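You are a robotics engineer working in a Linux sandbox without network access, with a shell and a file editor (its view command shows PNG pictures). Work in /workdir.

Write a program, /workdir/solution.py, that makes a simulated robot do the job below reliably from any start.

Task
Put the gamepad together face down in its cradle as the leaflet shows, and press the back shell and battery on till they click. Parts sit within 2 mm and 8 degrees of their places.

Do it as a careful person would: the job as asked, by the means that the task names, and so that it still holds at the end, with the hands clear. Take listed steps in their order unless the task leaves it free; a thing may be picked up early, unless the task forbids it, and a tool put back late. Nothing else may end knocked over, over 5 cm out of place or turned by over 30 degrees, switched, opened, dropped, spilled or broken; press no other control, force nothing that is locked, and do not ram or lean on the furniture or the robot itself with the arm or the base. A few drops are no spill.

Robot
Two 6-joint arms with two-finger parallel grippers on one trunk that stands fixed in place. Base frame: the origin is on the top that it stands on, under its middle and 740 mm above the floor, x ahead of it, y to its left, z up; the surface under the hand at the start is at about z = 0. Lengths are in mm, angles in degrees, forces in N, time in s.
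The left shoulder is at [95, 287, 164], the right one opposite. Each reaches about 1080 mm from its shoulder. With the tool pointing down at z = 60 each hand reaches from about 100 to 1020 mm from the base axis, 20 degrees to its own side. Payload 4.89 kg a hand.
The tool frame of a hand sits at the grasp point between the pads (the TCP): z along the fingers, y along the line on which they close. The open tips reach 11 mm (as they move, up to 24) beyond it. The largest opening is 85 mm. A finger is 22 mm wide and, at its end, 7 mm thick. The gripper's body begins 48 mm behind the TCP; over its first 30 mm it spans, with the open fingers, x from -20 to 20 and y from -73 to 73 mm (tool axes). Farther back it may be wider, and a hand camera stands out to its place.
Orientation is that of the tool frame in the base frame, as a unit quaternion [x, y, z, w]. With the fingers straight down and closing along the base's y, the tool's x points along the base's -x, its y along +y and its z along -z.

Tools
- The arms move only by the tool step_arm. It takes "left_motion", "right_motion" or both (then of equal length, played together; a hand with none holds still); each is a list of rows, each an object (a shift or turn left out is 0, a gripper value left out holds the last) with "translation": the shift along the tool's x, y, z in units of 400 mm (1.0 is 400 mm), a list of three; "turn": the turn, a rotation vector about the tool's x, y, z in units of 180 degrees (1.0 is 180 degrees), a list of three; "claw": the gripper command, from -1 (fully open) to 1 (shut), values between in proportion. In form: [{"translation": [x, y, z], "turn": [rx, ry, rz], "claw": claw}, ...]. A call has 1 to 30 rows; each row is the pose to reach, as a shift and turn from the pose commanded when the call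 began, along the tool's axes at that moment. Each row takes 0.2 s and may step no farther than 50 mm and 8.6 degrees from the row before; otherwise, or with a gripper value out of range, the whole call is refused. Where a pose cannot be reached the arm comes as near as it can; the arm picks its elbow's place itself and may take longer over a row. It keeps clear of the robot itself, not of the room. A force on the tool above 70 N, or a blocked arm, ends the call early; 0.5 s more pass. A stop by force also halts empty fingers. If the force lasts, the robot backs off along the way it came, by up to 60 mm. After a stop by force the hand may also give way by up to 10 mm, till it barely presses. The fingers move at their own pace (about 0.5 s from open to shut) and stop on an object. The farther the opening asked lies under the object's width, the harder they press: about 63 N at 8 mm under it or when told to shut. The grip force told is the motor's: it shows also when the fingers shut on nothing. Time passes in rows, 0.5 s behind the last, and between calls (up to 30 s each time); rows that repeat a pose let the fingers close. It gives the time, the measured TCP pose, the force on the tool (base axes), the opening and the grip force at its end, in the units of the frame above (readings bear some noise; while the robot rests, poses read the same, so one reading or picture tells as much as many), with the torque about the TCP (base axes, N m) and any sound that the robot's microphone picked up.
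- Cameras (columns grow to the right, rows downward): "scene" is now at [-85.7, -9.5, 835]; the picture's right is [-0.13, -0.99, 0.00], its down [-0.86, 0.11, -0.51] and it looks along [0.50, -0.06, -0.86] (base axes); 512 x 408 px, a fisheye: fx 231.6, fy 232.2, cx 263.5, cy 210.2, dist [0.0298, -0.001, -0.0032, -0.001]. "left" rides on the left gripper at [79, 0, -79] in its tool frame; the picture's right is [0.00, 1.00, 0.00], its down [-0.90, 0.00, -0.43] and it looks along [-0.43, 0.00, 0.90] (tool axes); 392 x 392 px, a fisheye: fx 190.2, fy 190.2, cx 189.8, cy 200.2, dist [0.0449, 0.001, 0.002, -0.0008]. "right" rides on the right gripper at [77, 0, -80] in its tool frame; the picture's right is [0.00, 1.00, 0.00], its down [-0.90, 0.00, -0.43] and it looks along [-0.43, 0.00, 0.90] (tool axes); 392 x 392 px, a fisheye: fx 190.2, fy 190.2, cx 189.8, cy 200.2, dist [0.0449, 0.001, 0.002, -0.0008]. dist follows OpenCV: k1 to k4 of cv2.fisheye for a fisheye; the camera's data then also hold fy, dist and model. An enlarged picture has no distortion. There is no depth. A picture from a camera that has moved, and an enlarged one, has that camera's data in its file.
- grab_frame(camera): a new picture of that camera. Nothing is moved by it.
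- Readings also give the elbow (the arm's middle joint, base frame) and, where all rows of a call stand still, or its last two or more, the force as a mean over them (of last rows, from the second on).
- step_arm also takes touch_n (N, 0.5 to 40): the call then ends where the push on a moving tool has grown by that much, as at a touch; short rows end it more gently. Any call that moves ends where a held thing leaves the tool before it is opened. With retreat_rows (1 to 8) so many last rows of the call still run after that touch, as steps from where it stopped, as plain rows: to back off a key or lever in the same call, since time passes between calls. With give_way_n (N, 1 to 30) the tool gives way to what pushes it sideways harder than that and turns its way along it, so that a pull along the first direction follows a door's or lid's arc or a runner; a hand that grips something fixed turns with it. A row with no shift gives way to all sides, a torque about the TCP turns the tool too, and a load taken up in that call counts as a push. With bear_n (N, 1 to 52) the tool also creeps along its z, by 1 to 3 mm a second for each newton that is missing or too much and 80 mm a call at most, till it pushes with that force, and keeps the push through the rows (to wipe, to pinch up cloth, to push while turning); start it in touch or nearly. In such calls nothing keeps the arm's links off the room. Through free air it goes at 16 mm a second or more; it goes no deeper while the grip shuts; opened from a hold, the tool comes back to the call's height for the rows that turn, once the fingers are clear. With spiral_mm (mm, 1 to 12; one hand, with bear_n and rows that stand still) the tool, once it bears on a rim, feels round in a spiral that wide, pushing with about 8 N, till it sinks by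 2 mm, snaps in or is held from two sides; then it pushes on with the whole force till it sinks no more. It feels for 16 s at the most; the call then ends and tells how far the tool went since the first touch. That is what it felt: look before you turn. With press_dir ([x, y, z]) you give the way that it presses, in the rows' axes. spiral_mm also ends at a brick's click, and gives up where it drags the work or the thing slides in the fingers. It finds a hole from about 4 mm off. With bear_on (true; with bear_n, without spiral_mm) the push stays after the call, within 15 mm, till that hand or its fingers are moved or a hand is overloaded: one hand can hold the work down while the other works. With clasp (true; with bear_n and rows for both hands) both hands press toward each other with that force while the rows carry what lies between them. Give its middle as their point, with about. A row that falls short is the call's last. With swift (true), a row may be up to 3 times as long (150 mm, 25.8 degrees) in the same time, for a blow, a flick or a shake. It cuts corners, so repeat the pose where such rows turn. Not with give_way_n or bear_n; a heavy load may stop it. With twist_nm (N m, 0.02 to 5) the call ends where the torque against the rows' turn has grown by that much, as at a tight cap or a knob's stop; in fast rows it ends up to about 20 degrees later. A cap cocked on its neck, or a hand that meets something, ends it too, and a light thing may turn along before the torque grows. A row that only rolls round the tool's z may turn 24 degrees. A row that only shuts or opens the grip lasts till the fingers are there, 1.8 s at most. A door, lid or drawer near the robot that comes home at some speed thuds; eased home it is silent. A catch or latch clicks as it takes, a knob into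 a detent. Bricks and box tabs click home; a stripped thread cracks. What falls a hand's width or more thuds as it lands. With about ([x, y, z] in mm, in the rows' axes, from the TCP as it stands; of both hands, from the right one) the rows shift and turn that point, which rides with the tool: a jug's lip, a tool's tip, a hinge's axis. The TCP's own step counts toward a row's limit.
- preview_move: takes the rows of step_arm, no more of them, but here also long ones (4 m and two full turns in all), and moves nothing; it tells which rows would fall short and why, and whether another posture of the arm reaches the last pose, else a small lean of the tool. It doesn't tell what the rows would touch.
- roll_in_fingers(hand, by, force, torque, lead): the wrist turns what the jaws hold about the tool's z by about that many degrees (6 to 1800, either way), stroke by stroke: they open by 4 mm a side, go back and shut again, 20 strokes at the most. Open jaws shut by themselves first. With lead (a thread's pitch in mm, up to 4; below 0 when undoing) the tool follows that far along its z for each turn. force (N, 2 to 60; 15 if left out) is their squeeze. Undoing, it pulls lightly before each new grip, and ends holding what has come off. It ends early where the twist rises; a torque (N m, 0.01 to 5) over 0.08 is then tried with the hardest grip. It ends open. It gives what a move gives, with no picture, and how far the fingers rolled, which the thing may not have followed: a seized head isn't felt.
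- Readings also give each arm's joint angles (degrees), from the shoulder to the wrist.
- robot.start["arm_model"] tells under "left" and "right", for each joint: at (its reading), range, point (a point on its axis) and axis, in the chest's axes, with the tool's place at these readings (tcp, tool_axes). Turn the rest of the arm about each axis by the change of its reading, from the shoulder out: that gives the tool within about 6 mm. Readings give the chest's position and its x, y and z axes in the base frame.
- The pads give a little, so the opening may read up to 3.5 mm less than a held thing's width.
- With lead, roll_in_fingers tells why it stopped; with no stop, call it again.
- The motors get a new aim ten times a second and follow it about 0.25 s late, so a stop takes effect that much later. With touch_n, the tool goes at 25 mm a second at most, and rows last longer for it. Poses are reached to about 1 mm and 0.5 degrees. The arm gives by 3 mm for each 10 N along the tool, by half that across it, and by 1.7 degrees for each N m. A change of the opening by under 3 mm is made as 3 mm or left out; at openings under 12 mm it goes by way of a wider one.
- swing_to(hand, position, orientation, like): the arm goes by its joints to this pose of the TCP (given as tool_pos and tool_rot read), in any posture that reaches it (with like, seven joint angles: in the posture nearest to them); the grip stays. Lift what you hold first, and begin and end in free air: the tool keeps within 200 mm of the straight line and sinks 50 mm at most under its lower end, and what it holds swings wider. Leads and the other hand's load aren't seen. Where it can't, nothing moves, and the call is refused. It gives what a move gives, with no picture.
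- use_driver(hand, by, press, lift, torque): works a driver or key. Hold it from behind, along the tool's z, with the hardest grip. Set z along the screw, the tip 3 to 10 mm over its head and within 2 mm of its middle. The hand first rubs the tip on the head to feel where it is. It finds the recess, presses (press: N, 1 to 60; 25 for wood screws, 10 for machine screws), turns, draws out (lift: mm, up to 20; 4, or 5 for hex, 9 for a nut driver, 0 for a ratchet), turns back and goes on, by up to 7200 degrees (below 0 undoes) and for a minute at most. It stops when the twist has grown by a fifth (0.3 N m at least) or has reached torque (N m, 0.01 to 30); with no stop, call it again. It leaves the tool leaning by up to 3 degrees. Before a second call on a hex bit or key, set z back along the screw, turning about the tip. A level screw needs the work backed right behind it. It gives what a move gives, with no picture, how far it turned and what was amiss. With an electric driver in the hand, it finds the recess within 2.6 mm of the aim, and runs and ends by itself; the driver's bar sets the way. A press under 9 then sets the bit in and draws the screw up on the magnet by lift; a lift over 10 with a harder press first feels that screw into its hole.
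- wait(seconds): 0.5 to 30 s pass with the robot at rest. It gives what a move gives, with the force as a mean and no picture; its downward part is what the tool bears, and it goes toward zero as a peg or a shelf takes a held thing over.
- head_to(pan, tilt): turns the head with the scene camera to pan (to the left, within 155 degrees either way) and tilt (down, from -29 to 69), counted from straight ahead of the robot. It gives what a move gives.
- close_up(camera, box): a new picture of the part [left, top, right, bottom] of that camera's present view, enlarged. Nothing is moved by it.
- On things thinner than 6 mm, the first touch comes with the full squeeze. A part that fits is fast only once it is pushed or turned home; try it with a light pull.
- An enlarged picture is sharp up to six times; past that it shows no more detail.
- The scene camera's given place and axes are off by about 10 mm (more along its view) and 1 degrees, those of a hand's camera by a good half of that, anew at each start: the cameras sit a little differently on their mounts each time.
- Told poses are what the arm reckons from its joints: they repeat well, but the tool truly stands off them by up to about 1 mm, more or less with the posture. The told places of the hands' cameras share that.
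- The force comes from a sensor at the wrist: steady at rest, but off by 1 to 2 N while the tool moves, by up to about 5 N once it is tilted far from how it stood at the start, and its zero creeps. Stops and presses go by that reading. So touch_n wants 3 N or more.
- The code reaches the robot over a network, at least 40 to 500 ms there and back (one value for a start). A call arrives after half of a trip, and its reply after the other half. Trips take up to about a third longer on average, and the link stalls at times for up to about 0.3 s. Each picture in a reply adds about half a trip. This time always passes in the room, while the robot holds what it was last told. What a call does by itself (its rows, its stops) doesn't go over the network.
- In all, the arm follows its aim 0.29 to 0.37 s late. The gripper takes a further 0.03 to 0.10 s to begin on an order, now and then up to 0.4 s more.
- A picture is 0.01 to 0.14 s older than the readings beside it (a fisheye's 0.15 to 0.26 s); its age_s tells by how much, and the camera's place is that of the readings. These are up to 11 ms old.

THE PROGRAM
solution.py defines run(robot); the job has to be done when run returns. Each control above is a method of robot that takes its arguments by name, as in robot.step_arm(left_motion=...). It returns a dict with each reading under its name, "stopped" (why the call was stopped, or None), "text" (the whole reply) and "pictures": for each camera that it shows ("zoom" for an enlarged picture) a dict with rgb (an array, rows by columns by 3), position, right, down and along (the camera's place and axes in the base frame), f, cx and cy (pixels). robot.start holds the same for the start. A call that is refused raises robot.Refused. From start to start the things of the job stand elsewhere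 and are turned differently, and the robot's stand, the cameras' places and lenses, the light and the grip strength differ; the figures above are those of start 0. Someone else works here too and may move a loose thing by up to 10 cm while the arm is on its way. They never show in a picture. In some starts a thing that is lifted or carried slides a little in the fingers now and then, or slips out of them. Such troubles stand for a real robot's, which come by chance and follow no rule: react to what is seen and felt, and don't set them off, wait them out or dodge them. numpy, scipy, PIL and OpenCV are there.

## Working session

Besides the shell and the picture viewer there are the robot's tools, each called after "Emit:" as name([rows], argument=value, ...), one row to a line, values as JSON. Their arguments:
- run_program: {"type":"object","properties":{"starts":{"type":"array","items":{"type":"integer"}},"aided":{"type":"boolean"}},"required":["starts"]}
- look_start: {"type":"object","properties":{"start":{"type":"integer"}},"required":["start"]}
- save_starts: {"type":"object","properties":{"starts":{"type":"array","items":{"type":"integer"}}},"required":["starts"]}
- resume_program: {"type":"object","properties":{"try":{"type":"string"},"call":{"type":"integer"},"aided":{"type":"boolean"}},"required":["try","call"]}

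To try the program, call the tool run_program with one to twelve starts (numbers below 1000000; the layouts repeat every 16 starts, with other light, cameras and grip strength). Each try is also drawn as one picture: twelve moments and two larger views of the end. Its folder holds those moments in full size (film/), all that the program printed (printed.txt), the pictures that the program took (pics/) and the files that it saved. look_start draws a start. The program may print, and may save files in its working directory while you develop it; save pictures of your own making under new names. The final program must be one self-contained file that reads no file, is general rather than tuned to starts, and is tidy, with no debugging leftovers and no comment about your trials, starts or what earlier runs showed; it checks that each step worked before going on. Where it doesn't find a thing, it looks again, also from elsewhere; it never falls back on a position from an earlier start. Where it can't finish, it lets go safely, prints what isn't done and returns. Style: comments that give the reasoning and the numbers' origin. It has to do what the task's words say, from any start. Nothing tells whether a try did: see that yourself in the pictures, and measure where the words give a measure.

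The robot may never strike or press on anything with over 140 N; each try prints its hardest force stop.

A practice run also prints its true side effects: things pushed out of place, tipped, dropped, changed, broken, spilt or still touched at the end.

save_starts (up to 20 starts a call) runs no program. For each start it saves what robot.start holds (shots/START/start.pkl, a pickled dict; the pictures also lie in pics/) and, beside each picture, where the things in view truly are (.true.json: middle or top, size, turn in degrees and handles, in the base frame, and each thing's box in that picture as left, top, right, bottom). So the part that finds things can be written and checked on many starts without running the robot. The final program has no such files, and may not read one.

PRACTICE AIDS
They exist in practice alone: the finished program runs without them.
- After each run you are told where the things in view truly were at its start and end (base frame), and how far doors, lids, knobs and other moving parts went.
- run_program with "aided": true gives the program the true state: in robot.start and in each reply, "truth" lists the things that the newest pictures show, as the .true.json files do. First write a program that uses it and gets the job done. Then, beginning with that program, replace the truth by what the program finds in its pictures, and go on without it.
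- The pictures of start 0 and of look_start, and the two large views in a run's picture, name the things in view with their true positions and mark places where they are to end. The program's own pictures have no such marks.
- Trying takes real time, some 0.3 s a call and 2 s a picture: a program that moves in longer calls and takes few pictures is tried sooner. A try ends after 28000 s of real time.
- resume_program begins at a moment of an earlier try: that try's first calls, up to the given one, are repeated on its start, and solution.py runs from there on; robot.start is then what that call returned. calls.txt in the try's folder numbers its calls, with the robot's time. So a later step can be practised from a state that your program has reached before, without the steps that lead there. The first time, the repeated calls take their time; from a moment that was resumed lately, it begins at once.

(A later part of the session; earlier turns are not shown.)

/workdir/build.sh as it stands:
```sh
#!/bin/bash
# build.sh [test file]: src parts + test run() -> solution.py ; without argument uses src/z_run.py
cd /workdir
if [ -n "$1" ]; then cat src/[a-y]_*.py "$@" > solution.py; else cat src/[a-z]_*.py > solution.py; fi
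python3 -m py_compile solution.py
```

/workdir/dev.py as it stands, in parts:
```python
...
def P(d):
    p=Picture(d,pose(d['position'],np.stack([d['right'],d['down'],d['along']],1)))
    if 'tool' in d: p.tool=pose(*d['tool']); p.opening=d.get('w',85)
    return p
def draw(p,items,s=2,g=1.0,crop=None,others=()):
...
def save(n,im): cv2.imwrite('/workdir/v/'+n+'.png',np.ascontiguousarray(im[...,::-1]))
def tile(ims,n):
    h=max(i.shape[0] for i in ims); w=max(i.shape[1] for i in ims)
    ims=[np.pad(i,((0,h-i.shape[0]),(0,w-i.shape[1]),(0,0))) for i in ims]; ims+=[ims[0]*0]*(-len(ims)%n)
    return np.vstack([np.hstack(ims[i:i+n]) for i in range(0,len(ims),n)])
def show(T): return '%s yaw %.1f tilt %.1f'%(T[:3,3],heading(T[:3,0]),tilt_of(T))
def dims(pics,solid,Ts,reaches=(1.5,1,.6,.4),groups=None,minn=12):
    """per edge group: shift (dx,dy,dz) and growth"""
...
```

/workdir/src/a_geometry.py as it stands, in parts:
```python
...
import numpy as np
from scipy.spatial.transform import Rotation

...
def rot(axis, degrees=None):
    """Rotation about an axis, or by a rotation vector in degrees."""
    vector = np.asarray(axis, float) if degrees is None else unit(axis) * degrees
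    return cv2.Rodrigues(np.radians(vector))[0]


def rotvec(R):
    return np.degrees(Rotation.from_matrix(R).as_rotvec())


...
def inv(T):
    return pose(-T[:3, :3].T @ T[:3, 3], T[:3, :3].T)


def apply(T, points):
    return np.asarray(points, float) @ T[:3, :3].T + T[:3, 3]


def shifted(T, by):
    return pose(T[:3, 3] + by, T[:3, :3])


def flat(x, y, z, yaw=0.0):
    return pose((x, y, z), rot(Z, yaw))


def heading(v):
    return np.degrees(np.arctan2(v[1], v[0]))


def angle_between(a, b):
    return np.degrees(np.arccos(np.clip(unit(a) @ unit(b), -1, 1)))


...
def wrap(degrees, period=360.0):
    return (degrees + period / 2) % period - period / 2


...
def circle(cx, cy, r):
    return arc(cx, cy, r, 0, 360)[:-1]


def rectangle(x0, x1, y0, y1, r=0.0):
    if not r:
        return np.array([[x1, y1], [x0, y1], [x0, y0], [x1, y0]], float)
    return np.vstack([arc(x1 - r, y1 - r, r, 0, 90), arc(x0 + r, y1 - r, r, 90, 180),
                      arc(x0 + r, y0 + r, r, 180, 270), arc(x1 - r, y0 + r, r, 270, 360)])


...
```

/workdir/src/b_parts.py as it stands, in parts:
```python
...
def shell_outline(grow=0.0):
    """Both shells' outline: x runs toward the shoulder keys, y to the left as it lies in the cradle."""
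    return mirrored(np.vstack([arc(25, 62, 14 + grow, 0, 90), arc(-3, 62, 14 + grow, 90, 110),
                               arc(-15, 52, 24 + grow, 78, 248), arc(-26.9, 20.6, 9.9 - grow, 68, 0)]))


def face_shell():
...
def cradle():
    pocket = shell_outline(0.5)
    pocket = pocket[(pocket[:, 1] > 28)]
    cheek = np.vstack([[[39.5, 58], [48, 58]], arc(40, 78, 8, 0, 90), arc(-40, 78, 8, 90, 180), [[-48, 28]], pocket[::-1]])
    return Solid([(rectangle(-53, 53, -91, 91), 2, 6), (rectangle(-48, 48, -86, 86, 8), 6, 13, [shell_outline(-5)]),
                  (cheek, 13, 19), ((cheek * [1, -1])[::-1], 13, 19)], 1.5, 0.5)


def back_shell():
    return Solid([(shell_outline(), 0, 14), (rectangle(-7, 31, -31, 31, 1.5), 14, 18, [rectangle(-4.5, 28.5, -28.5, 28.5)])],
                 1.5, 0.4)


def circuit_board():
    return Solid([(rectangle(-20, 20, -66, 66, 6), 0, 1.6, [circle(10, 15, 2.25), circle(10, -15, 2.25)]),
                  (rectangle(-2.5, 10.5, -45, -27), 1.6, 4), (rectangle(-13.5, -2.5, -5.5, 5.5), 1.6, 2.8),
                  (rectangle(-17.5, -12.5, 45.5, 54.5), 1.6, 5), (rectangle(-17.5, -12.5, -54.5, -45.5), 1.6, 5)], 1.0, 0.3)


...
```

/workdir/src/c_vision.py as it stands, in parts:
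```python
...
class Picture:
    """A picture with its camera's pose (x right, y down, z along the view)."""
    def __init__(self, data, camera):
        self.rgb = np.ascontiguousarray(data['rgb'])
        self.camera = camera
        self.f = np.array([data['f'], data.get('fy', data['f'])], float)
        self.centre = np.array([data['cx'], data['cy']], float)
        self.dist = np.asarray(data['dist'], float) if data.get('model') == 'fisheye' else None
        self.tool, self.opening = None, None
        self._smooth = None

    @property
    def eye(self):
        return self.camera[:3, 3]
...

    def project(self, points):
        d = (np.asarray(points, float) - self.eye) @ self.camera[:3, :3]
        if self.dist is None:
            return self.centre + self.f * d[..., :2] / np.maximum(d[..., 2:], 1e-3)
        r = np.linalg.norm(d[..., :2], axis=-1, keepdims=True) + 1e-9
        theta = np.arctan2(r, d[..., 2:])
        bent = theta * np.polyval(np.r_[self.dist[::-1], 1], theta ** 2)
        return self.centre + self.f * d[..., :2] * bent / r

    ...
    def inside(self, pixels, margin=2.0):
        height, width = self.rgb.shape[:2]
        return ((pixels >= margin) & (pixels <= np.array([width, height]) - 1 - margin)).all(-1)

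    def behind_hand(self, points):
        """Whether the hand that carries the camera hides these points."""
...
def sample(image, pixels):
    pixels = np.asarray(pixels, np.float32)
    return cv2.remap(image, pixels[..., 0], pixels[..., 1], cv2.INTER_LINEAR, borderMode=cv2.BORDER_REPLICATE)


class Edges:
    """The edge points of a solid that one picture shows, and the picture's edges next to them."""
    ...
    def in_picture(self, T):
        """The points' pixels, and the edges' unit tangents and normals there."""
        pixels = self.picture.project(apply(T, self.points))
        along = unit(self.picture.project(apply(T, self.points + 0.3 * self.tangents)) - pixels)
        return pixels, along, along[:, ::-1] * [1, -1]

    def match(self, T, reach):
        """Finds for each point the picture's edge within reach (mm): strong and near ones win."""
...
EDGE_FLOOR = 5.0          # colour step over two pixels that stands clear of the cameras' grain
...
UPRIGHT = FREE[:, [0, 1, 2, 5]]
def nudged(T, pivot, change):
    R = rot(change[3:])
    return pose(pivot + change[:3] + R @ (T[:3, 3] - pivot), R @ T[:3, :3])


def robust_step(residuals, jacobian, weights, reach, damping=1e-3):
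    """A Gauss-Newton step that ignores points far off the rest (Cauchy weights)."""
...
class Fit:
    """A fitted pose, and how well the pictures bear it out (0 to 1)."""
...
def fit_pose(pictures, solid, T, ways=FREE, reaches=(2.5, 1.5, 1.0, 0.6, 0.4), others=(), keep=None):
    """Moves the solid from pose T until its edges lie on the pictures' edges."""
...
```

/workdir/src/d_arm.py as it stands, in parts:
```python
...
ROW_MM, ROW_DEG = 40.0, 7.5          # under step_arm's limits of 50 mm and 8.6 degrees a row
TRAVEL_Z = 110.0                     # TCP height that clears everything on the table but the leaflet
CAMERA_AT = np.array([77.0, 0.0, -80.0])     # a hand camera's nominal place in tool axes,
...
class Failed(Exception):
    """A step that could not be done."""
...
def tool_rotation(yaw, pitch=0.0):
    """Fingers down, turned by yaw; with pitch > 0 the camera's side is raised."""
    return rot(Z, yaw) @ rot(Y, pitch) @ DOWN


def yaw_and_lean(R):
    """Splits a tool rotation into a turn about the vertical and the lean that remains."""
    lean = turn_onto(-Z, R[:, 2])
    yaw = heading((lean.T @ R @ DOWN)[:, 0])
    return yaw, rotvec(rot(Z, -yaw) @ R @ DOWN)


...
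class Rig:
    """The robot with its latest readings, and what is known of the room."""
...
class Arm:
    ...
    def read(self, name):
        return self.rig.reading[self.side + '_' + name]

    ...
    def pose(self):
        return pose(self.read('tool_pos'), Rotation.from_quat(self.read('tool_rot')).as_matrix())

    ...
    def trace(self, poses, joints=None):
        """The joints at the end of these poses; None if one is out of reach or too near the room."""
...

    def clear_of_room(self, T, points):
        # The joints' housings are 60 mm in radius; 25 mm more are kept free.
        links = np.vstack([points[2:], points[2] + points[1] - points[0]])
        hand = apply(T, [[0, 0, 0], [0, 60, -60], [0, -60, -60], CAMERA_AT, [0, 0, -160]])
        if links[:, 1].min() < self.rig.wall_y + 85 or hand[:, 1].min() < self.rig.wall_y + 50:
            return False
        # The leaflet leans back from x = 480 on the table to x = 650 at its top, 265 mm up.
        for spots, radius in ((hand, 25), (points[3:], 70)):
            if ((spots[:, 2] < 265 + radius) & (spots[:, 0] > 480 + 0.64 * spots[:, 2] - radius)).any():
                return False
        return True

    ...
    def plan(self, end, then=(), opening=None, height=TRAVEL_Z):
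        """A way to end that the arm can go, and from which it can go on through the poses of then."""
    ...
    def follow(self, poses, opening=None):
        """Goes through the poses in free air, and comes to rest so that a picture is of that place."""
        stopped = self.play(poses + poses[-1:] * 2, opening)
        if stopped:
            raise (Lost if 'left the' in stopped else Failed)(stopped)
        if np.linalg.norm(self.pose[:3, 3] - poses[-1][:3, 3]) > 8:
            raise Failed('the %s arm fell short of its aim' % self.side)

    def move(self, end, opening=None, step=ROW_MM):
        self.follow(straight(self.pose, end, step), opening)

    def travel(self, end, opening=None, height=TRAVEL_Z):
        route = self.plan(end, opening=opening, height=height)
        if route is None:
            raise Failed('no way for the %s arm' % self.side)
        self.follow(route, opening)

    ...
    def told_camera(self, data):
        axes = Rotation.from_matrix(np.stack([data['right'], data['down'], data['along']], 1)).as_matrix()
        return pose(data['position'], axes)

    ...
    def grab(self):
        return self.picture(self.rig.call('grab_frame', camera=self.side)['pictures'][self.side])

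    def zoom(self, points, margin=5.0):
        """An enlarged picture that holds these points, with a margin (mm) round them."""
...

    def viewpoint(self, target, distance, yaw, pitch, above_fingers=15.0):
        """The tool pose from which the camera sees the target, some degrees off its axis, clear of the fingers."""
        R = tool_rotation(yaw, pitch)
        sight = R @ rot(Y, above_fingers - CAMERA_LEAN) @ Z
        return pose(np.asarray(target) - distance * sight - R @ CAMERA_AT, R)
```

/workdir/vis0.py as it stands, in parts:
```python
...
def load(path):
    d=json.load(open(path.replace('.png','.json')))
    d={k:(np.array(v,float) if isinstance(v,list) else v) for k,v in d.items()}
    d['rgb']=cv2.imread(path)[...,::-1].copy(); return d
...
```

```bash
cd /workdir && python3 - <<'E'
s=open('src/b_parts.py').read()
s=s.replace("(rectangle(-53, 53, -91, 91), 2, 6)","(rectangle(-52, 52, -90, 90), 0, 6)").replace("[shell_outline(-5)]","[shell_outline(-4)]")
open('src/b_parts.py','w').write(s)
s=open('src/c_vision.py').read()
s=s.replace("""        self._smooth = None

    @property
    def eye""","""        self._smooth, self._edge_maps = None, {}

    @property
    def eye""")
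s=s.replace("""    def project(self, points):""","""    def edge_maps(self, shrink):
        \"\"\"Edge strength for eight directions, in the picture shrunk by that factor, spread by a pixel or two.\"\"\"
        if shrink not in self._edge_maps:
            small = cv2.resize(self.smooth, None, fx=1 / shrink, fy=1 / shrink, interpolation=cv2.INTER_AREA)
            dx, dy = (cv2.Sobel(small, cv2.CV_32F, *order, scale=0.25) for order in ((1, 0), (0, 1)))
            xx, yy, xy = (dx * dx).sum(2), (dy * dy).sum(2), (dx * dy).sum(2)
            step, normal = np.sqrt(xx + yy), 0.5 * np.arctan2(2 * xy, xx - yy)
            across = np.stack([np.cos(normal), np.sin(normal)], -1)
            grid = np.stack(np.meshgrid(np.arange(step.shape[1]), np.arange(step.shape[0])), -1)
            ridge = (step >= sample(step, grid + across)) & (step >= sample(step, grid - across))
            strength = ridge * np.maximum(step - EDGE_FLOOR / 2, 0) / (step + 3 * EDGE_FLOOR)
            maps = [cv2.dilate((strength * np.cos(normal - k * np.pi / 8) ** 8).astype(np.float32), np.ones((3, 3)))
                    for k in range(8)]
            self._edge_maps[shrink] = np.array([np.pad(cv2.GaussianBlur(m, (0, 0), 0.8), 1) for m in maps])
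        return self._edge_maps[shrink]

    def project(self, points):""")
s+='''

def grid_of(reach, step, heights=(0.0,)):
    """Shifts on a level grid within a circle, at each of the heights."""
    line = np.arange(-np.floor(reach / step), np.floor(reach / step) + 1) * step
    return np.array([[x, y, z] for z in heights for x in line for y in line if np.hypot(x, y) <= reach + 1e-6])


def search_pose(pictures, solid, guesses, shifts, blur, others=()):
    """Tries each guess at each shift, letting edges lie about blur (mm) off. Gives the poses, best first."""
    found = []
    for T in guesses:
        score, total = np.zeros(len(shifts)), 1e-6
        for picture in pictures:
            edges = Edges(picture, solid, T, others)
            if len(edges) < 5:
                continue
            stride = len(edges) // 70 + 1
            normals = edges.in_picture(T)[2][::stride]
            direction = np.round(np.arctan2(normals[:, 1], normals[:, 0]) * 8 / np.pi).astype(int) % 8
            shrink = max(1.0, round(blur * edges.scale) / 2)
            maps = picture.edge_maps(shrink)
            pixels = picture.project(apply(T, edges.points[::stride]) + shifts[:, None])
            cells = np.clip((pixels + 0.5) / shrink + 1, 0, np.array(maps.shape[:0:-1]) - 1).astype(int)
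            weights = np.where(edges.outline[::stride], 1.0, 0.5) * stride
            score += maps[direction, cells[..., 1], cells[..., 0]] @ weights
            total += weights.sum()
        found.append(Fit(shifted(T, shifts[score.argmax()]), score.max() / total, total))
    return sorted(found, key=lambda fit: -fit.support)


def from_above(picture, low, high, z, cell):
    """The picture laid onto the level z, with rows along x and columns along y, and where it shows that level."""
    x, y = np.meshgrid(np.arange(low[0], high[0], cell), np.arange(low[1], high[1], cell), indexing='ij')
    points = np.stack([x, y, np.broadcast_to(z, x.shape)], -1)
    pixels = picture.project(points)
    ahead = (points - picture.eye) @ picture.camera[:3, 2] > 0
    return sample(picture.rgb, pixels), picture.inside(pixels) & ahead & ~picture.behind_hand(points)


def fit_camera(pictures, solid, T, correction, reaches=(1.5, 1.0, 0.6, 0.4, 0.3)):
    """Finds how a hand camera truly sits on its mount, and with it the pose of the upright solid that it shows."""
    def changed(step):
        mount = correction @ pose(step[:3], rot(step[3:6]))
        for picture in pictures:
            picture.camera = picture.told @ mount
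        return mount, nudged(T, T[:3, 3], UPRIGHT @ step[6:])

    def misses(step):
        place = changed(step)[1]
        return np.concatenate([view.misses(place) for view in views])

    for reach in reaches:
        changed(np.zeros(10))
        views = [Edges(picture, solid, T) for picture in pictures]
        for view in views:
            view.match(T, reach)
        here = misses(np.zeros(10))
        jacobian = np.array([misses(0.01 * way) - here for way in np.eye(10)]).T / 0.01
        correction, T = changed(robust_step(here, jacobian, np.concatenate([v.weights for v in views]), reach, 0.02))
    return correction, T
'''
open('src/c_vision.py','w').write(s)
E
cat > t2.py <<'E'
from dev import *
C=pickle.load(open('C6.pkl','rb'))
S=cradle()
pics=[P(d) for d in C['cradle']]
for p in pics: p.told=p.camera.copy(); print(p.eye,p.f)
t=time.time()
for p in pics[:6]:
    r=search_pose([p],S,[flat(262,-3,10,y) for y in (-4,0,4,176,180,184)],grid_of(16,1.5),2.0)
    print([('%.2f'%f.support) for f in r],show(r[0].T))
print(time.time()-t)
c,T=fit_camera(pics,S,flat(255,-10,10),np.eye(4)); print(c[:3,3],rotvec(c[:3,:3]),show(T))
dims(pics,S,T,minn=25)
for k,S2,T2 in (('board',circuit_board(),flat(300,-210,20)),('face',face_shell(),flat(400.7,214.4,16,10.5)),('back',back_shell(),flat(395,-210,10))):
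    pics=[P(d) for d in C[k]]
    for p in pics: p.told=p.camera.copy()
    c,T=fit_camera(pics,S2,T2,np.eye(4)); print(k,c[:3,3],rotvec(c[:3,:3]),show(T))
E
python3 t2.py
```

```text
[306.73  -7.53 225.48] [507.3 507.3]
[306.72  -7.53 225.48] [507.7 507.7]
[118.14  -6.92 181.57] [508.5 508.5]
[118.14  -6.92 181.57] [509.4 509.4]
[ 233.22 -115.24  202.76] [371.9 371.9]
[ 233.22 -115.24  202.76] [647.5 647.5]
['0.71', '0.54', '0.49', '0.48', '0.40', '0.37'] [254.5  -9.   10. ] yaw 0.0 tilt 0.0
['0.72', '0.50', '0.48', '0.46', '0.43', '0.35'] [254.5 -10.5  10. ] yaw 0.0 tilt 0.0
['0.70', '0.61', '0.52', '0.50', '0.42', '0.41'] [254.5  -9.   10. ] yaw 0.0 tilt 0.0
['0.71', '0.54', '0.54', '0.52', '0.40', '0.39'] [254.5 -10.5  10. ] yaw 0.0 tilt 0.0
['0.68', '0.56', '0.50', '0.47', '0.38', '0.38'] [254.5 -10.5  10. ] yaw 0.0 tilt 0.0
['0.71', '0.54', '0.53', '0.53', '0.44', '0.41'] [254.5 -10.5  10. ] yaw 0.0 tilt 0.0
0.40667128562927246
[-0.98  0.34  0.08] [0.08 0.18 0.33] [254.78  -9.68   9.96] yaw 0.1 tilt 0.0
 T c0,0 z6.0 s104x180 -> 0.0 0.1 1.6 g-0.50 s0.4
 B c0,0 z0.0 s104x180 -> -0.7 -0.4 -0.2 g0.29 s0.6
 T c0,1 z13.0 s96x114 -> -0.2 -0.0 0.3 g-0.12 s0.4
 T c0,0 z13.0 s70x144 -> 0.0 -0.0 -0.2 g0.01 s0.4
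board [-0.47  0.3  -0.14] [0.08 0.11 0.16] [ 299.88 -209.71   19.76] yaw 0.3 tilt 0.0
face [ 0.09  0.59 -0.31] [ 0.16 -0.15  0.6 ] [400.49 214.39  16.25] yaw 9.9 tilt 0.0
back [-1.17  0.31 -0.15] [0.13 0.27 0.15] [ 394.72 -209.74    9.7 ] yaw 0.3 tilt 0.0
```

```bash
cd /workdir && python3 - <<'E'
s=open('src/b_parts.py').read()
s=s.replace("(rectangle(-52, 52, -90, 90), 0, 6), (rectangle(-48, 48, -86, 86, 8), 6, 13,","(rectangle(-51.8, 51.8, -89.8, 89.8), 0, 7.6), (rectangle(-48, 48, -86, 86, 8), 7.6, 13,")
open('src/b_parts.py','w').write(s)
s=open('src/d_arm.py').read()
i=s.index("    def viewpoint(self")
s=s[:i]+'''    def viewpoints(self, target, eye, yaws=None):
        """Tool poses with the camera at eye and the target well in view, those with the least turning first."""
        present = yaw_and_lean(self.pose[:3, :3])[0]
        found = []
        for yaw in (present + np.arange(-150, 181, 30) if yaws is None else yaws):
            for pitch in (0, 15, -15, 30, 45):
                R = tool_rotation(yaw, pitch)
                view = Picture(self.lens, pose(eye - R @ CAMERA_AT, R) @ self.mount)
                view.tool, view.opening = view.camera @ inv(self.mount), self.opening
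                off_axis = angle_between(target - eye, view.camera[:3, 2])
                ring = target + np.c_[circle(0, 0, 22)[::4], np.zeros(9)]
                if off_axis < 38 and view.tool[2, 3] > HOVER_Z and not view.behind_hand(ring).any():
                    found.append((abs(wrap(yaw - present)) + abs(pitch) + off_axis ** 2 / 30, view.tool))
        return [T for _, T in sorted(found, key=lambda pair: pair[0])]

    def look_from(self, target, eye, yaws=None):
        """Takes the camera to eye, facing the target. Tells whether the arm could get there."""
        tried = 0
        for T in self.viewpoints(target, eye, yaws):
            if self.can_stand(T):
                route = self.plan(T, height=HOVER_Z)
                if route:
                    self.follow(route)
                    return True
                tried += 1
                if tried == 4:
                    break
        return False

    def park(self):
        """Swings the arm round its foot to behind the robot, where its elbow and shoulder are out of the way."""
        outward = 1 if self.side == 'left' else -1
        place = self.chain.base + rot(Z, 140 * outward) @ [400, 0, 400]
        self.travel(pose(place, tool_rotation(140 * outward)), height=400)


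def bearing(azimuth, tilt):
    """The direction that is tilted so far from straight up, toward that azimuth."""
    return rot(Z, azimuth) @ rot(Y, tilt) @ Z
'''
s=s.replace("""TRAVEL_Z = 110.0 ""","""HOVER_Z = 85.0                       # TCP height that keeps the finger tips over all that lies on the table
TRAVEL_Z = 110.0 """)
s=s.replace('''    def clear_of_room(self, T, points):''','''    def can_stand(self, T):
        """Whether some posture like the present one reaches T, clear of the room."""
        yaw, lean = yaw_and_lean(T[:3, :3])
        here = self.pose
        swing = wrap(heading(T[:3, 3] - self.chain.base) - heading(here[:3, 3] - self.chain.base))
        guess = self.joints + np.r_[swing, 0, 0, 0, 0, swing - yaw + yaw_and_lean(here[:3, :3])[0]]
        guess[5] = wrap(guess[5])
        return self.trace([T], guess) is not None

    def clear_of_room(self, T, points):''')
open('src/d_arm.py','w').write(s)
E
cat > src/e_bench.py <<'E'


# ---------------------------------------------------------------------------
# The bench: the cradle, the cameras' true places, and where the parts lie
# ---------------------------------------------------------------------------

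BOARD_TOP = 10.0
CRADLE = cradle()


def spot_cradle(picture):
    """A rough pose of the cradle: the blue frame of its size that the picture shows in front of the leaflet."""
    low, cell = np.array([100.0, -450.0]), 2.0
    image, shown = from_above(picture, low, (480, 450), BOARD_TOP + 15, cell)
    r, g, b = np.moveaxis(image.astype(float) + 10, -1, 0)
    blue = cv2.morphologyEx((shown & (b > 1.3 * r) & (b > 1.1 * g)).astype(np.uint8), cv2.MORPH_CLOSE, np.ones((3, 3)))
    for contour in cv2.findContours(blue, cv2.RETR_EXTERNAL, cv2.CHAIN_APPROX_NONE)[0]:
        corners = cv2.boxPoints(cv2.minAreaRect(contour))[:, ::-1] * cell + low
        short, long = sorted([corners[1] - corners[0], corners[2] - corners[1]], key=np.linalg.norm)
        if 80 < np.linalg.norm(short) < 125 and 150 < np.linalg.norm(long) < 205:
            return flat(*corners.mean(0), BOARD_TOP, wrap(heading(long) + 90, 180))
    return None


def find_cradle(rig):
    arm = rig.right
    for y in (0, -130, 130):
        arm.travel(pose((380, y, 260), tool_rotation(0, 10)), 85, height=260)
        T = spot_cradle(arm.grab())
        if T is not None:
            picture = arm.zoom(apply(T, CRADLE.corners), 30)
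            guesses = [T @ flat(0, 0, 0, turn + side) for turn in (-6, -3, 0, 3, 6) for side in (0, 180)]
            return search_pose([picture], CRADLE, guesses, grid_of(20, 2, (-16, -8, 0, 8, 16)), 3.0)[0].T
    raise Failed('the cradle is not to be seen')


def calibrate(arm, T):
    """Learns the hand camera's true place from views of the cradle, whose pose it gives."""
    middle = apply(T, CRADLE.middle)
    pictures, correction = [], np.eye(4)
    for yaw, azimuth, tilt in ((0, 180, 25), (0, 0, 15), (-60, 60, 25), (60, 270, 30), (120, 250, 20), (180, 0, 30), (180, 120, 15)):
        if not arm.look_from(middle, middle + 215 * bearing(azimuth, tilt), [yaw]):
            continue
        picture = arm.zoom(apply(T, CRADLE.corners), 10)
        # Seen from each place by itself, the cradle gives the camera's place there.
        picture.camera = picture.told @ correction
        seen = search_pose([picture], CRADLE, [T], grid_of(14, 1.5, (-12, -6, 0, 6, 12)), 2.0)[0]
        seen = fit_pose([picture], CRADLE, seen.T)
        if seen.support > 0.22:
            pictures.append((picture, inv(seen.T) @ picture.camera))
            correction, T = reconcile(pictures, T)
    if len(pictures) < 4:
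        raise Failed('the %s camera could not be calibrated' % arm.side)
    arm.correction, T = fit_camera([picture for picture, _ in pictures], CRADLE, T, correction)
    arm.calibrated = True
    arm.debug = pictures
    return T


def reconcile(pictures, T):
    """The camera's correction and the cradle's pose that best agree with where each view put the camera."""
    def misses(x):
        correction, place = pose(x[:3], rot(x[3:6])), flat(*x[6:])
        offs = [apply(picture.told @ correction @ inv(seen), CRADLE.corners[:8]) - apply(place, CRADLE.corners[:8])
                for picture, seen in pictures]
        # The mounts are told to be some 6 mm and 0.6 degrees off.
        return np.r_[np.ravel(offs), x[:3] / 6, x[3:6] / 0.6, (x[8] - BOARD_TOP) / 3]

    x = least_squares(misses, np.r_[np.zeros(6), T[:3, 3], heading(T[:3, 0])]).x
    return pose(x[:3], rot(x[3:6])), flat(*x[6:])
E
sed -i 's/^from scipy.spatial.transform import Rotation/from scipy.optimize import least_squares\nfrom scipy.spatial.transform import Rotation/' src/a_geometry.py
cat > t_collect.py <<'E'

import pickle, time
def pk(p):
    return dict(rgb=cv2.imencode('.png',p.rgb)[1],camera=p.camera,f=p.f,centre=p.centre,dist=p.dist,tool=p.tool,opening=p.opening,told=getattr(p,'told',None))
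def run(robot):
    rig=Rig(robot); arm=rig.right; out={'truth':[]}
    call=rig.call
    def logged(tool,**a):
        r=call(tool,**a)
        for t in r.get('truth') or []:
            if not any(u['name']==t['name'] and np.linalg.norm(np.subtract(u['centre'],t['centre']))<8 for u in out['truth']): out['truth'].append(t)
        return r
    rig.call=logged
    try:
        rig.left.park()
        T=find_cradle(rig); print('rough',T[:3,3].round(1))
        rig.wall_y=T[1,3]-630
        T=calibrate(arm,T); out['cradle']=T; out['cal']=[pk(p) for p,_ in arm.debug]; out['correction']=arm.correction
        print('cradle',T[:3,3].round(2),round(heading(T[:3,0]),2),'corr',arm.correction[:3,3].round(1),rotvec(arm.correction[:3,:3]).round(2),len(arm.debug))
        ky=T[1,3]
        out['survey']=[]
        for x,y,az,tilt in [(340,-200,90,20),(340,20,180,20),(340,240,200,20),(100,240,-40,30),(100,20,0,30),(100,-180,20,25)]:
            c=np.array([x,ky+y,5.])
            if arm.look_from(c,c+340*bearing(az,tilt)):
                out['survey'].append(pk(arm.zoom(c+np.array([[-125,-125,0],[125,125,0],[125,-125,0],[-125,125,0]]),5)))
            else: print('no survey view',x,y)
        out['close']=[]
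        for t in list(out['truth']):
            if not any(w in t['name'] for w in ('button','key','motor')): continue
            c=np.array(t['centre'],float); ps=[]
            a0=heading(np.array([300,ky-50])-c[:2])
            for az in (a0-80,a0,a0+80):
                for tilt in (32,15):
                    if arm.look_from(c,c+195*bearing(az,tilt)):
                        ps.append(pk(arm.zoom(c,32))); break
            if len(ps)<3: print(t['name'],c,len(ps),'views')
            out['close'].append((t,ps))
        lf=[t for t in out['truth'] if 'leaflet' in t['name']]
        ly=lf[0]['centre'][1] if lf else ky
        arm.travel(pose((430,ly,330),tool_rotation(0,-50)),height=300)
        out['leaflet']=[pk(arm.zoom([[630,ly-50,215]],75))]
        arm.travel(pose((420,ky-380,330),tool_rotation(0,0)),height=300)
        r=rig.call('head_to',pan=0,tilt=69)
        d=rig.call('grab_frame',camera='scene')['pictures']['scene']; out['scene']=[pk(Picture(d,arm.told_camera(d)))]
    finally:
        print([(t['name'].replace('gamepad ','')[:9],*map(int,t['centre'][:2]),t.get('tilt')) for t in out['truth'] if t.get('tilt')],len(out.get('close',[])),rig.reading['t'],time.process_time())
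        pickle.dump(out,open('z.pkl','wb'))
E
./build.sh t_collect.py
```

```text
(no output)
```

Emit:
run_program(starts=[3], aided=true)

```text
start 3: the program crashed; ended at 223 s after 216 calls; force stops 0; side effects: none; picture: runs/008_start3/film.png
truly, at the start (base frame, mm): gamepad face shell middle [390.0, 295.0, 26.0], turned -90.0 degrees; cross key middle [128.0, 259.0, 6.0], turned 19.0 degrees; orange gamepad button middle [225.0, 357.0, 16.0], turned 26.0 degrees; green gamepad button middle [106.0, 98.0, 6.0], turned -147.0 degrees; pink gamepad button middle [254.0, 311.0, 16.0], turned -140.0 degrees; blue gamepad button middle [81.0, 296.0, 6.0], turned -139.0 degrees; white gamepad button middle [265.0, 204.0, 16.0], turned -40.0 degrees; menu key strip middle [228.0, 406.0, 5.0], turned 117.0 degrees; shoulder key middle [318.0, 206.0, 15.0], turned 177.0 degrees; shoulder key middle [12.0, 283.0, 5.0], turned -20.0 degrees; small vibration motor middle [166.0, 150.0, 9.0], turned -78.0 degrees; small vibration motor middle [215.0, 301.0, 19.0], turned 50.0 degrees; rubber contact pad middle [228.0, -45.0, 21.0], turned -90.0 degrees; rubber contact pad middle [228.0, -110.0, 21.0], turned -90.0 degrees; gamepad circuit board middle [300.0, -110.0, 23.0], turned -90.0 degrees; gamepad back shell middle [421.0, -74.0, 19.0], turned 96.0 degrees
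truly, at the end (base frame, mm): gamepad face shell middle [390.0, 295.0, 26.0], turned -90.0 degrees; cross key middle [128.0, 259.0, 6.0], turned 19.0 degrees; orange gamepad button middle [225.0, 357.0, 16.0], turned 26.0 degrees; green gamepad button middle [106.0, 98.0, 6.0], turned -147.0 degrees; pink gamepad button middle [254.0, 311.0, 16.0], turned -140.0 degrees; white gamepad button middle [265.0, 204.0, 16.0], turned -40.0 degrees; menu key strip middle [228.0, 406.0, 5.0], turned 117.0 degrees; shoulder key middle [318.0, 206.0, 15.0], turned 177.0 degrees; shoulder key middle [12.0, 283.0, 5.0], turned -20.0 degrees; small vibration motor middle [166.0, 150.0, 9.0], turned -78.0 degrees; small vibration motor middle [215.0, 301.0, 19.0], turned 50.0 degrees; rubber contact pad middle [228.0, -45.0, 21.0], turned -90.0 degrees; gamepad circuit board middle [300.0, -110.0, 23.0], turned -90.0 degrees; gamepad back shell middle [421.0, -74.0, 19.0], turned 96.0 degrees; clip-on battery middle [436.0, 172.0, 17.0], turned 43.0 degrees; duster middle [299.0, 535.0, 23.0], its own corners [[287.0, 623.0, 25.0], [280.0, 537.0, 5.0], [260.0, 479.0, 10.0], [378.0, 536.0, 6.0]], 19% lying open
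rough [251.  92.   2.]
cradle [255.16  90.71  10.6 ] -0.02 corr [-0.8  6.  -7. ] [ 0.29 -0.27  0.49] 7
orange gamepad button [225. 357.  16.] 2 views
blue gamepad button [ 81. 296.   6.] 2 views
shoulder key [ 12. 283.   5.] 2 views
small vibration motor [215. 301.  19.] 2 views
[('menu key ', 228, 406, 62)] 11 221.1 11.271853744
Traceback (most recent call last):
  File "solution.py", line 960, in run
    arm.travel(pose((430,ly,330),tool_rotation(0,-50)),height=300)
    ~~~~~~~~~~^^^^^^^^^^^^^^^^^^^^^^^^^^^^^^^^^^^^^^^^^^^^^^^^^^^^
  File "solution.py", line 774, in travel
    raise Failed('no way for the %s arm' % self.side)
<run_path>.Failed: no way for the right arm
```

```bash
cd /workdir; cat >> dev.py <<'E'
def U(d):
    p=Picture(dict(rgb=cv2.imdecode(d['rgb'],1),f=d['f'][0],fy=d['f'][1],cx=d['centre'][0],cy=d['centre'][1],dist=d['dist'],model='fisheye' if d['dist'] is not None else ''),d['camera'])
    p.tool,p.opening,p.told=d['tool'],d['opening'],d['told']; return p
def Zp(run): return pickle.load(open(glob.glob('/workdir/runs/%03d_*/z.pkl'%run)[0],'rb'))
E
python3 - <<'E'
from dev import *
z=Zp(8)
ims=[draw(U(d),[(CRADLE,z['cradle'])],1) for d in z['cal']]+[U(d).rgb[::-1,::-1] for d in z['survey']]
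save('a',tile(ims,5))
for d in z['cal']: print(fit_pose([U(d)],CRADLE,z['cradle'],FREE[:,:0]).support, show(fit_pose([U(d)],CRADLE,z['cradle'],LYING).T))
dims([U(d) for d in z['cal']],CRADLE,z['cradle'])
E
grep -c preview runs/008_start3/calls.txt; head -30 runs/008_start3/calls.txt | cut -c1-200
```

```text
0.546927746638529 [255.24  90.64  10.6 ] yaw -0.1 tilt 0.0
0.6279893512655335 [255.12  90.75  10.6 ] yaw 0.0 tilt 0.0
0.5986875399501272 [255.12  90.65  10.6 ] yaw 0.0 tilt 0.0
0.4764081450624371 [255.08  91.02  10.6 ] yaw 0.1 tilt 0.0
0.6295449519968119 [255.15  90.71  10.6 ] yaw -0.1 tilt 0.0
0.5279140330616794 [255.29  90.73  10.6 ] yaw 0.0 tilt 0.0
0.5763973301402017 [255.05  90.41  10.6 ] yaw -0.2 tilt 0.0
 B c0,0 z0.0 s104x180 -> -0.3 1.2 -3.9 g-0.08 s0.5
 T c0,1 z13.0 s96x114 -> -0.2 -0.0 -0.0 g-0.17 s0.3
 T c0,0 z13.0 s70x144 -> 0.0 -0.1 -0.2 g-0.12 s0.3
 T c0,57 z19.0 s96x58 -> -0.0 -0.2 0.4 g-0.00 s0.3
127
1 0.2 s preview_move
2 5.3 s step_arm
3 8.1 s step_arm
4 8.4 s preview_move
5 10.9 s step_arm
6 11.3 s grab_frame
7 12.0 s close_up
8 12.7 s preview_move
9 15.8 s step_arm
10 16.1 s close_up
11 16.6 s preview_move
12 19.4 s step_arm
13 19.8 s close_up
14 20.4 s preview_move
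15 24.0 s step_arm
16 24.3 s close_up
17 25.0 s preview_move
18 30.1 s step_arm
19 30.4 s close_up
20 31.1 s preview_move
21 34.7 s step_arm
22 35.0 s close_up
23 35.6 s preview_move
24 39.1 s step_arm
25 39.4 s close_up
26 40.0 s preview_move
27 42.6 s step_arm
28 42.9 s close_up
29 43.9 s preview_move
30 46.9 s step_arm
```

View /workdir/v/a.png

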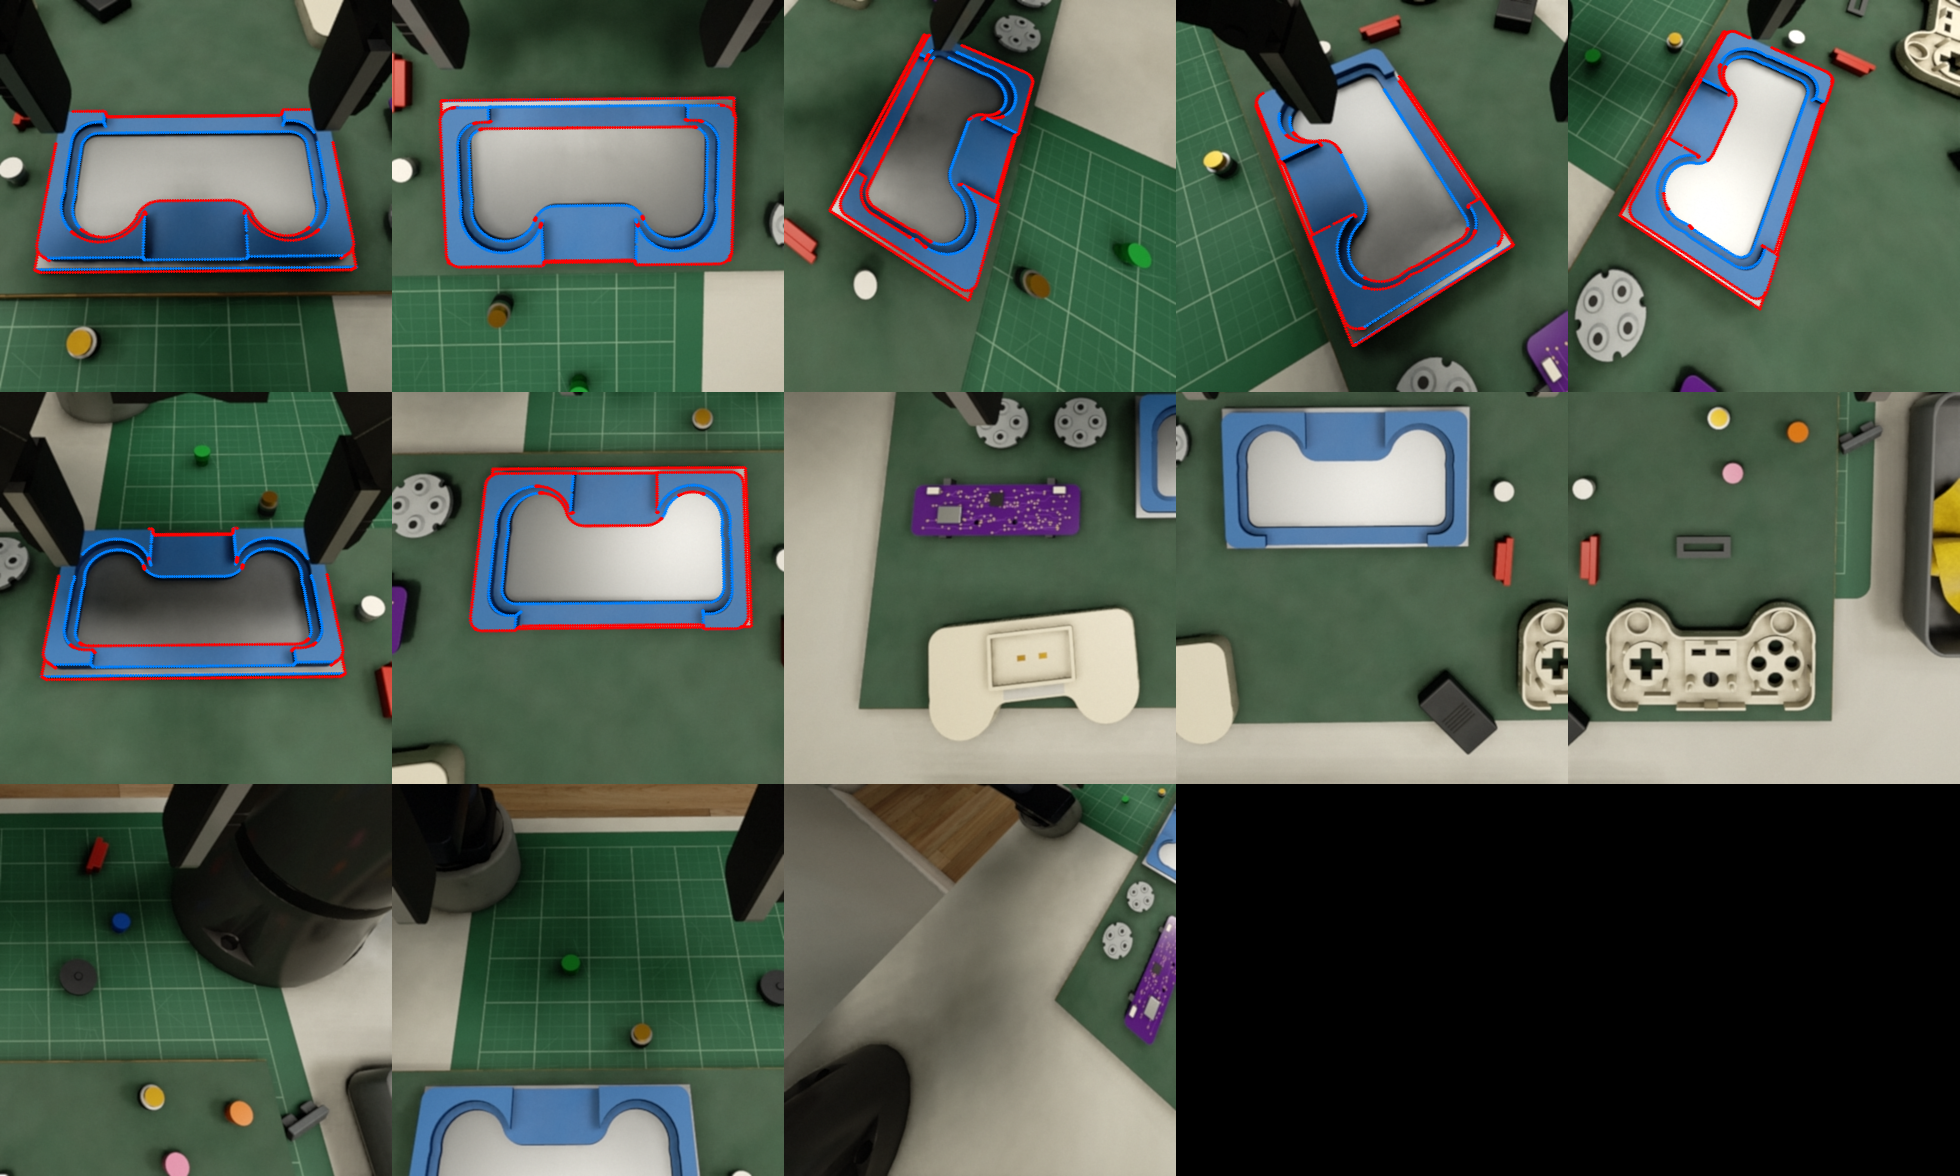

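View /workdir/runs/008_start3/film.png

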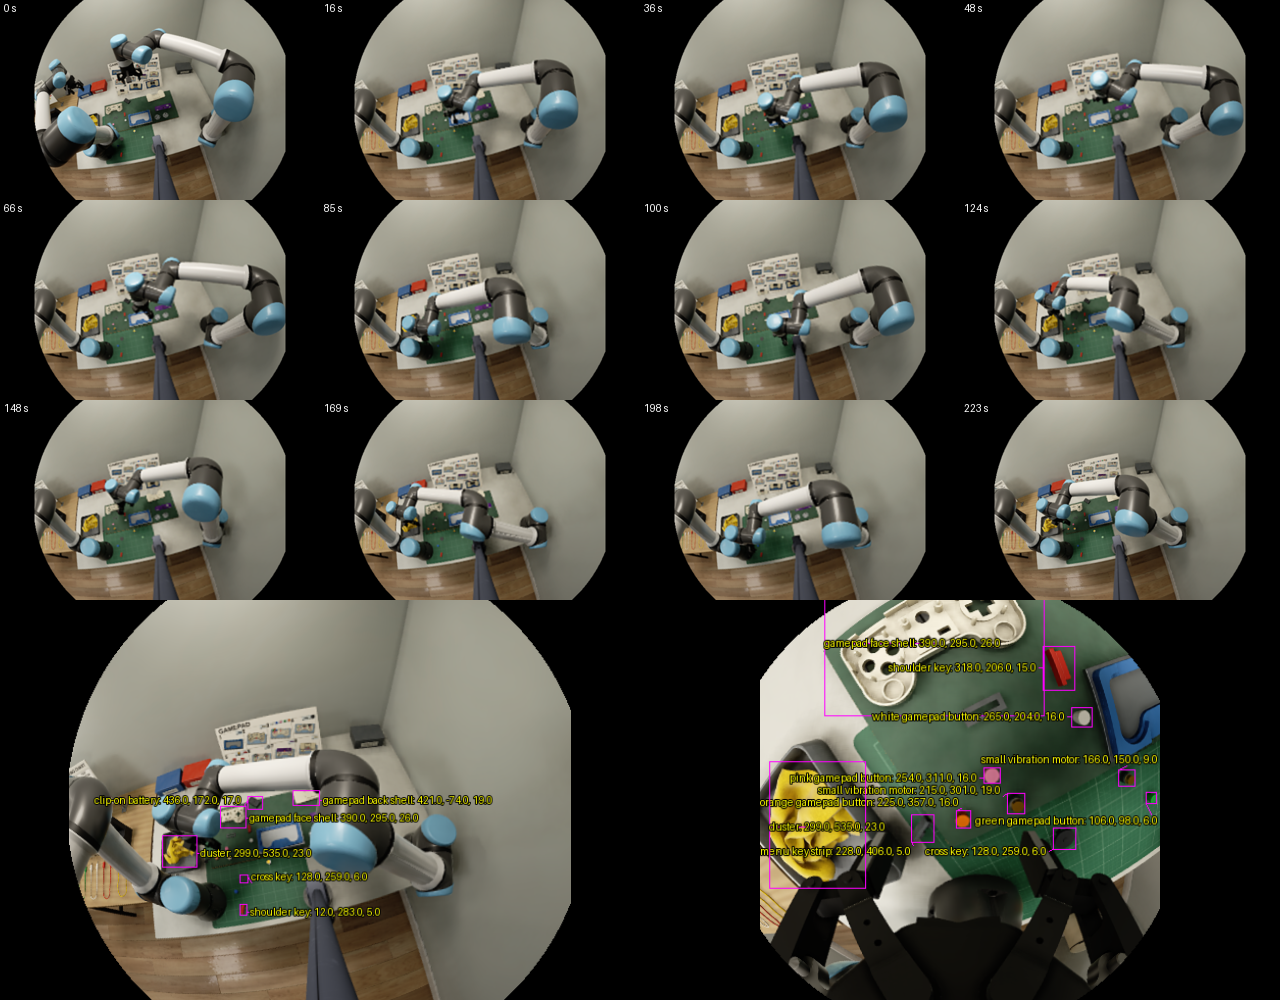

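```bash
cd /workdir && python3 - <<'E'
s=open('t_collect.py').read()
a=s.index("        arm.travel(pose((430,ly"); b=s.index("    finally")
s=s[:a]+'''        c=np.array([630,ly-50,215.])
        arm.travel(pose((330,ky,300),tool_rotation(0,0)),height=300)
        arm.move(pose((450,ly-50,340),tool_rotation(0,-25)))
        out['leaflet']=[pk(arm.zoom([c],85))]
'''+s[b:]
s=s.replace("rig.reading['t'],time.process_time())","rig.reading['t'])")
open('t_collect.py','w').write(s)
E
./build.sh t_collect.py
```

```text
(no output)
```

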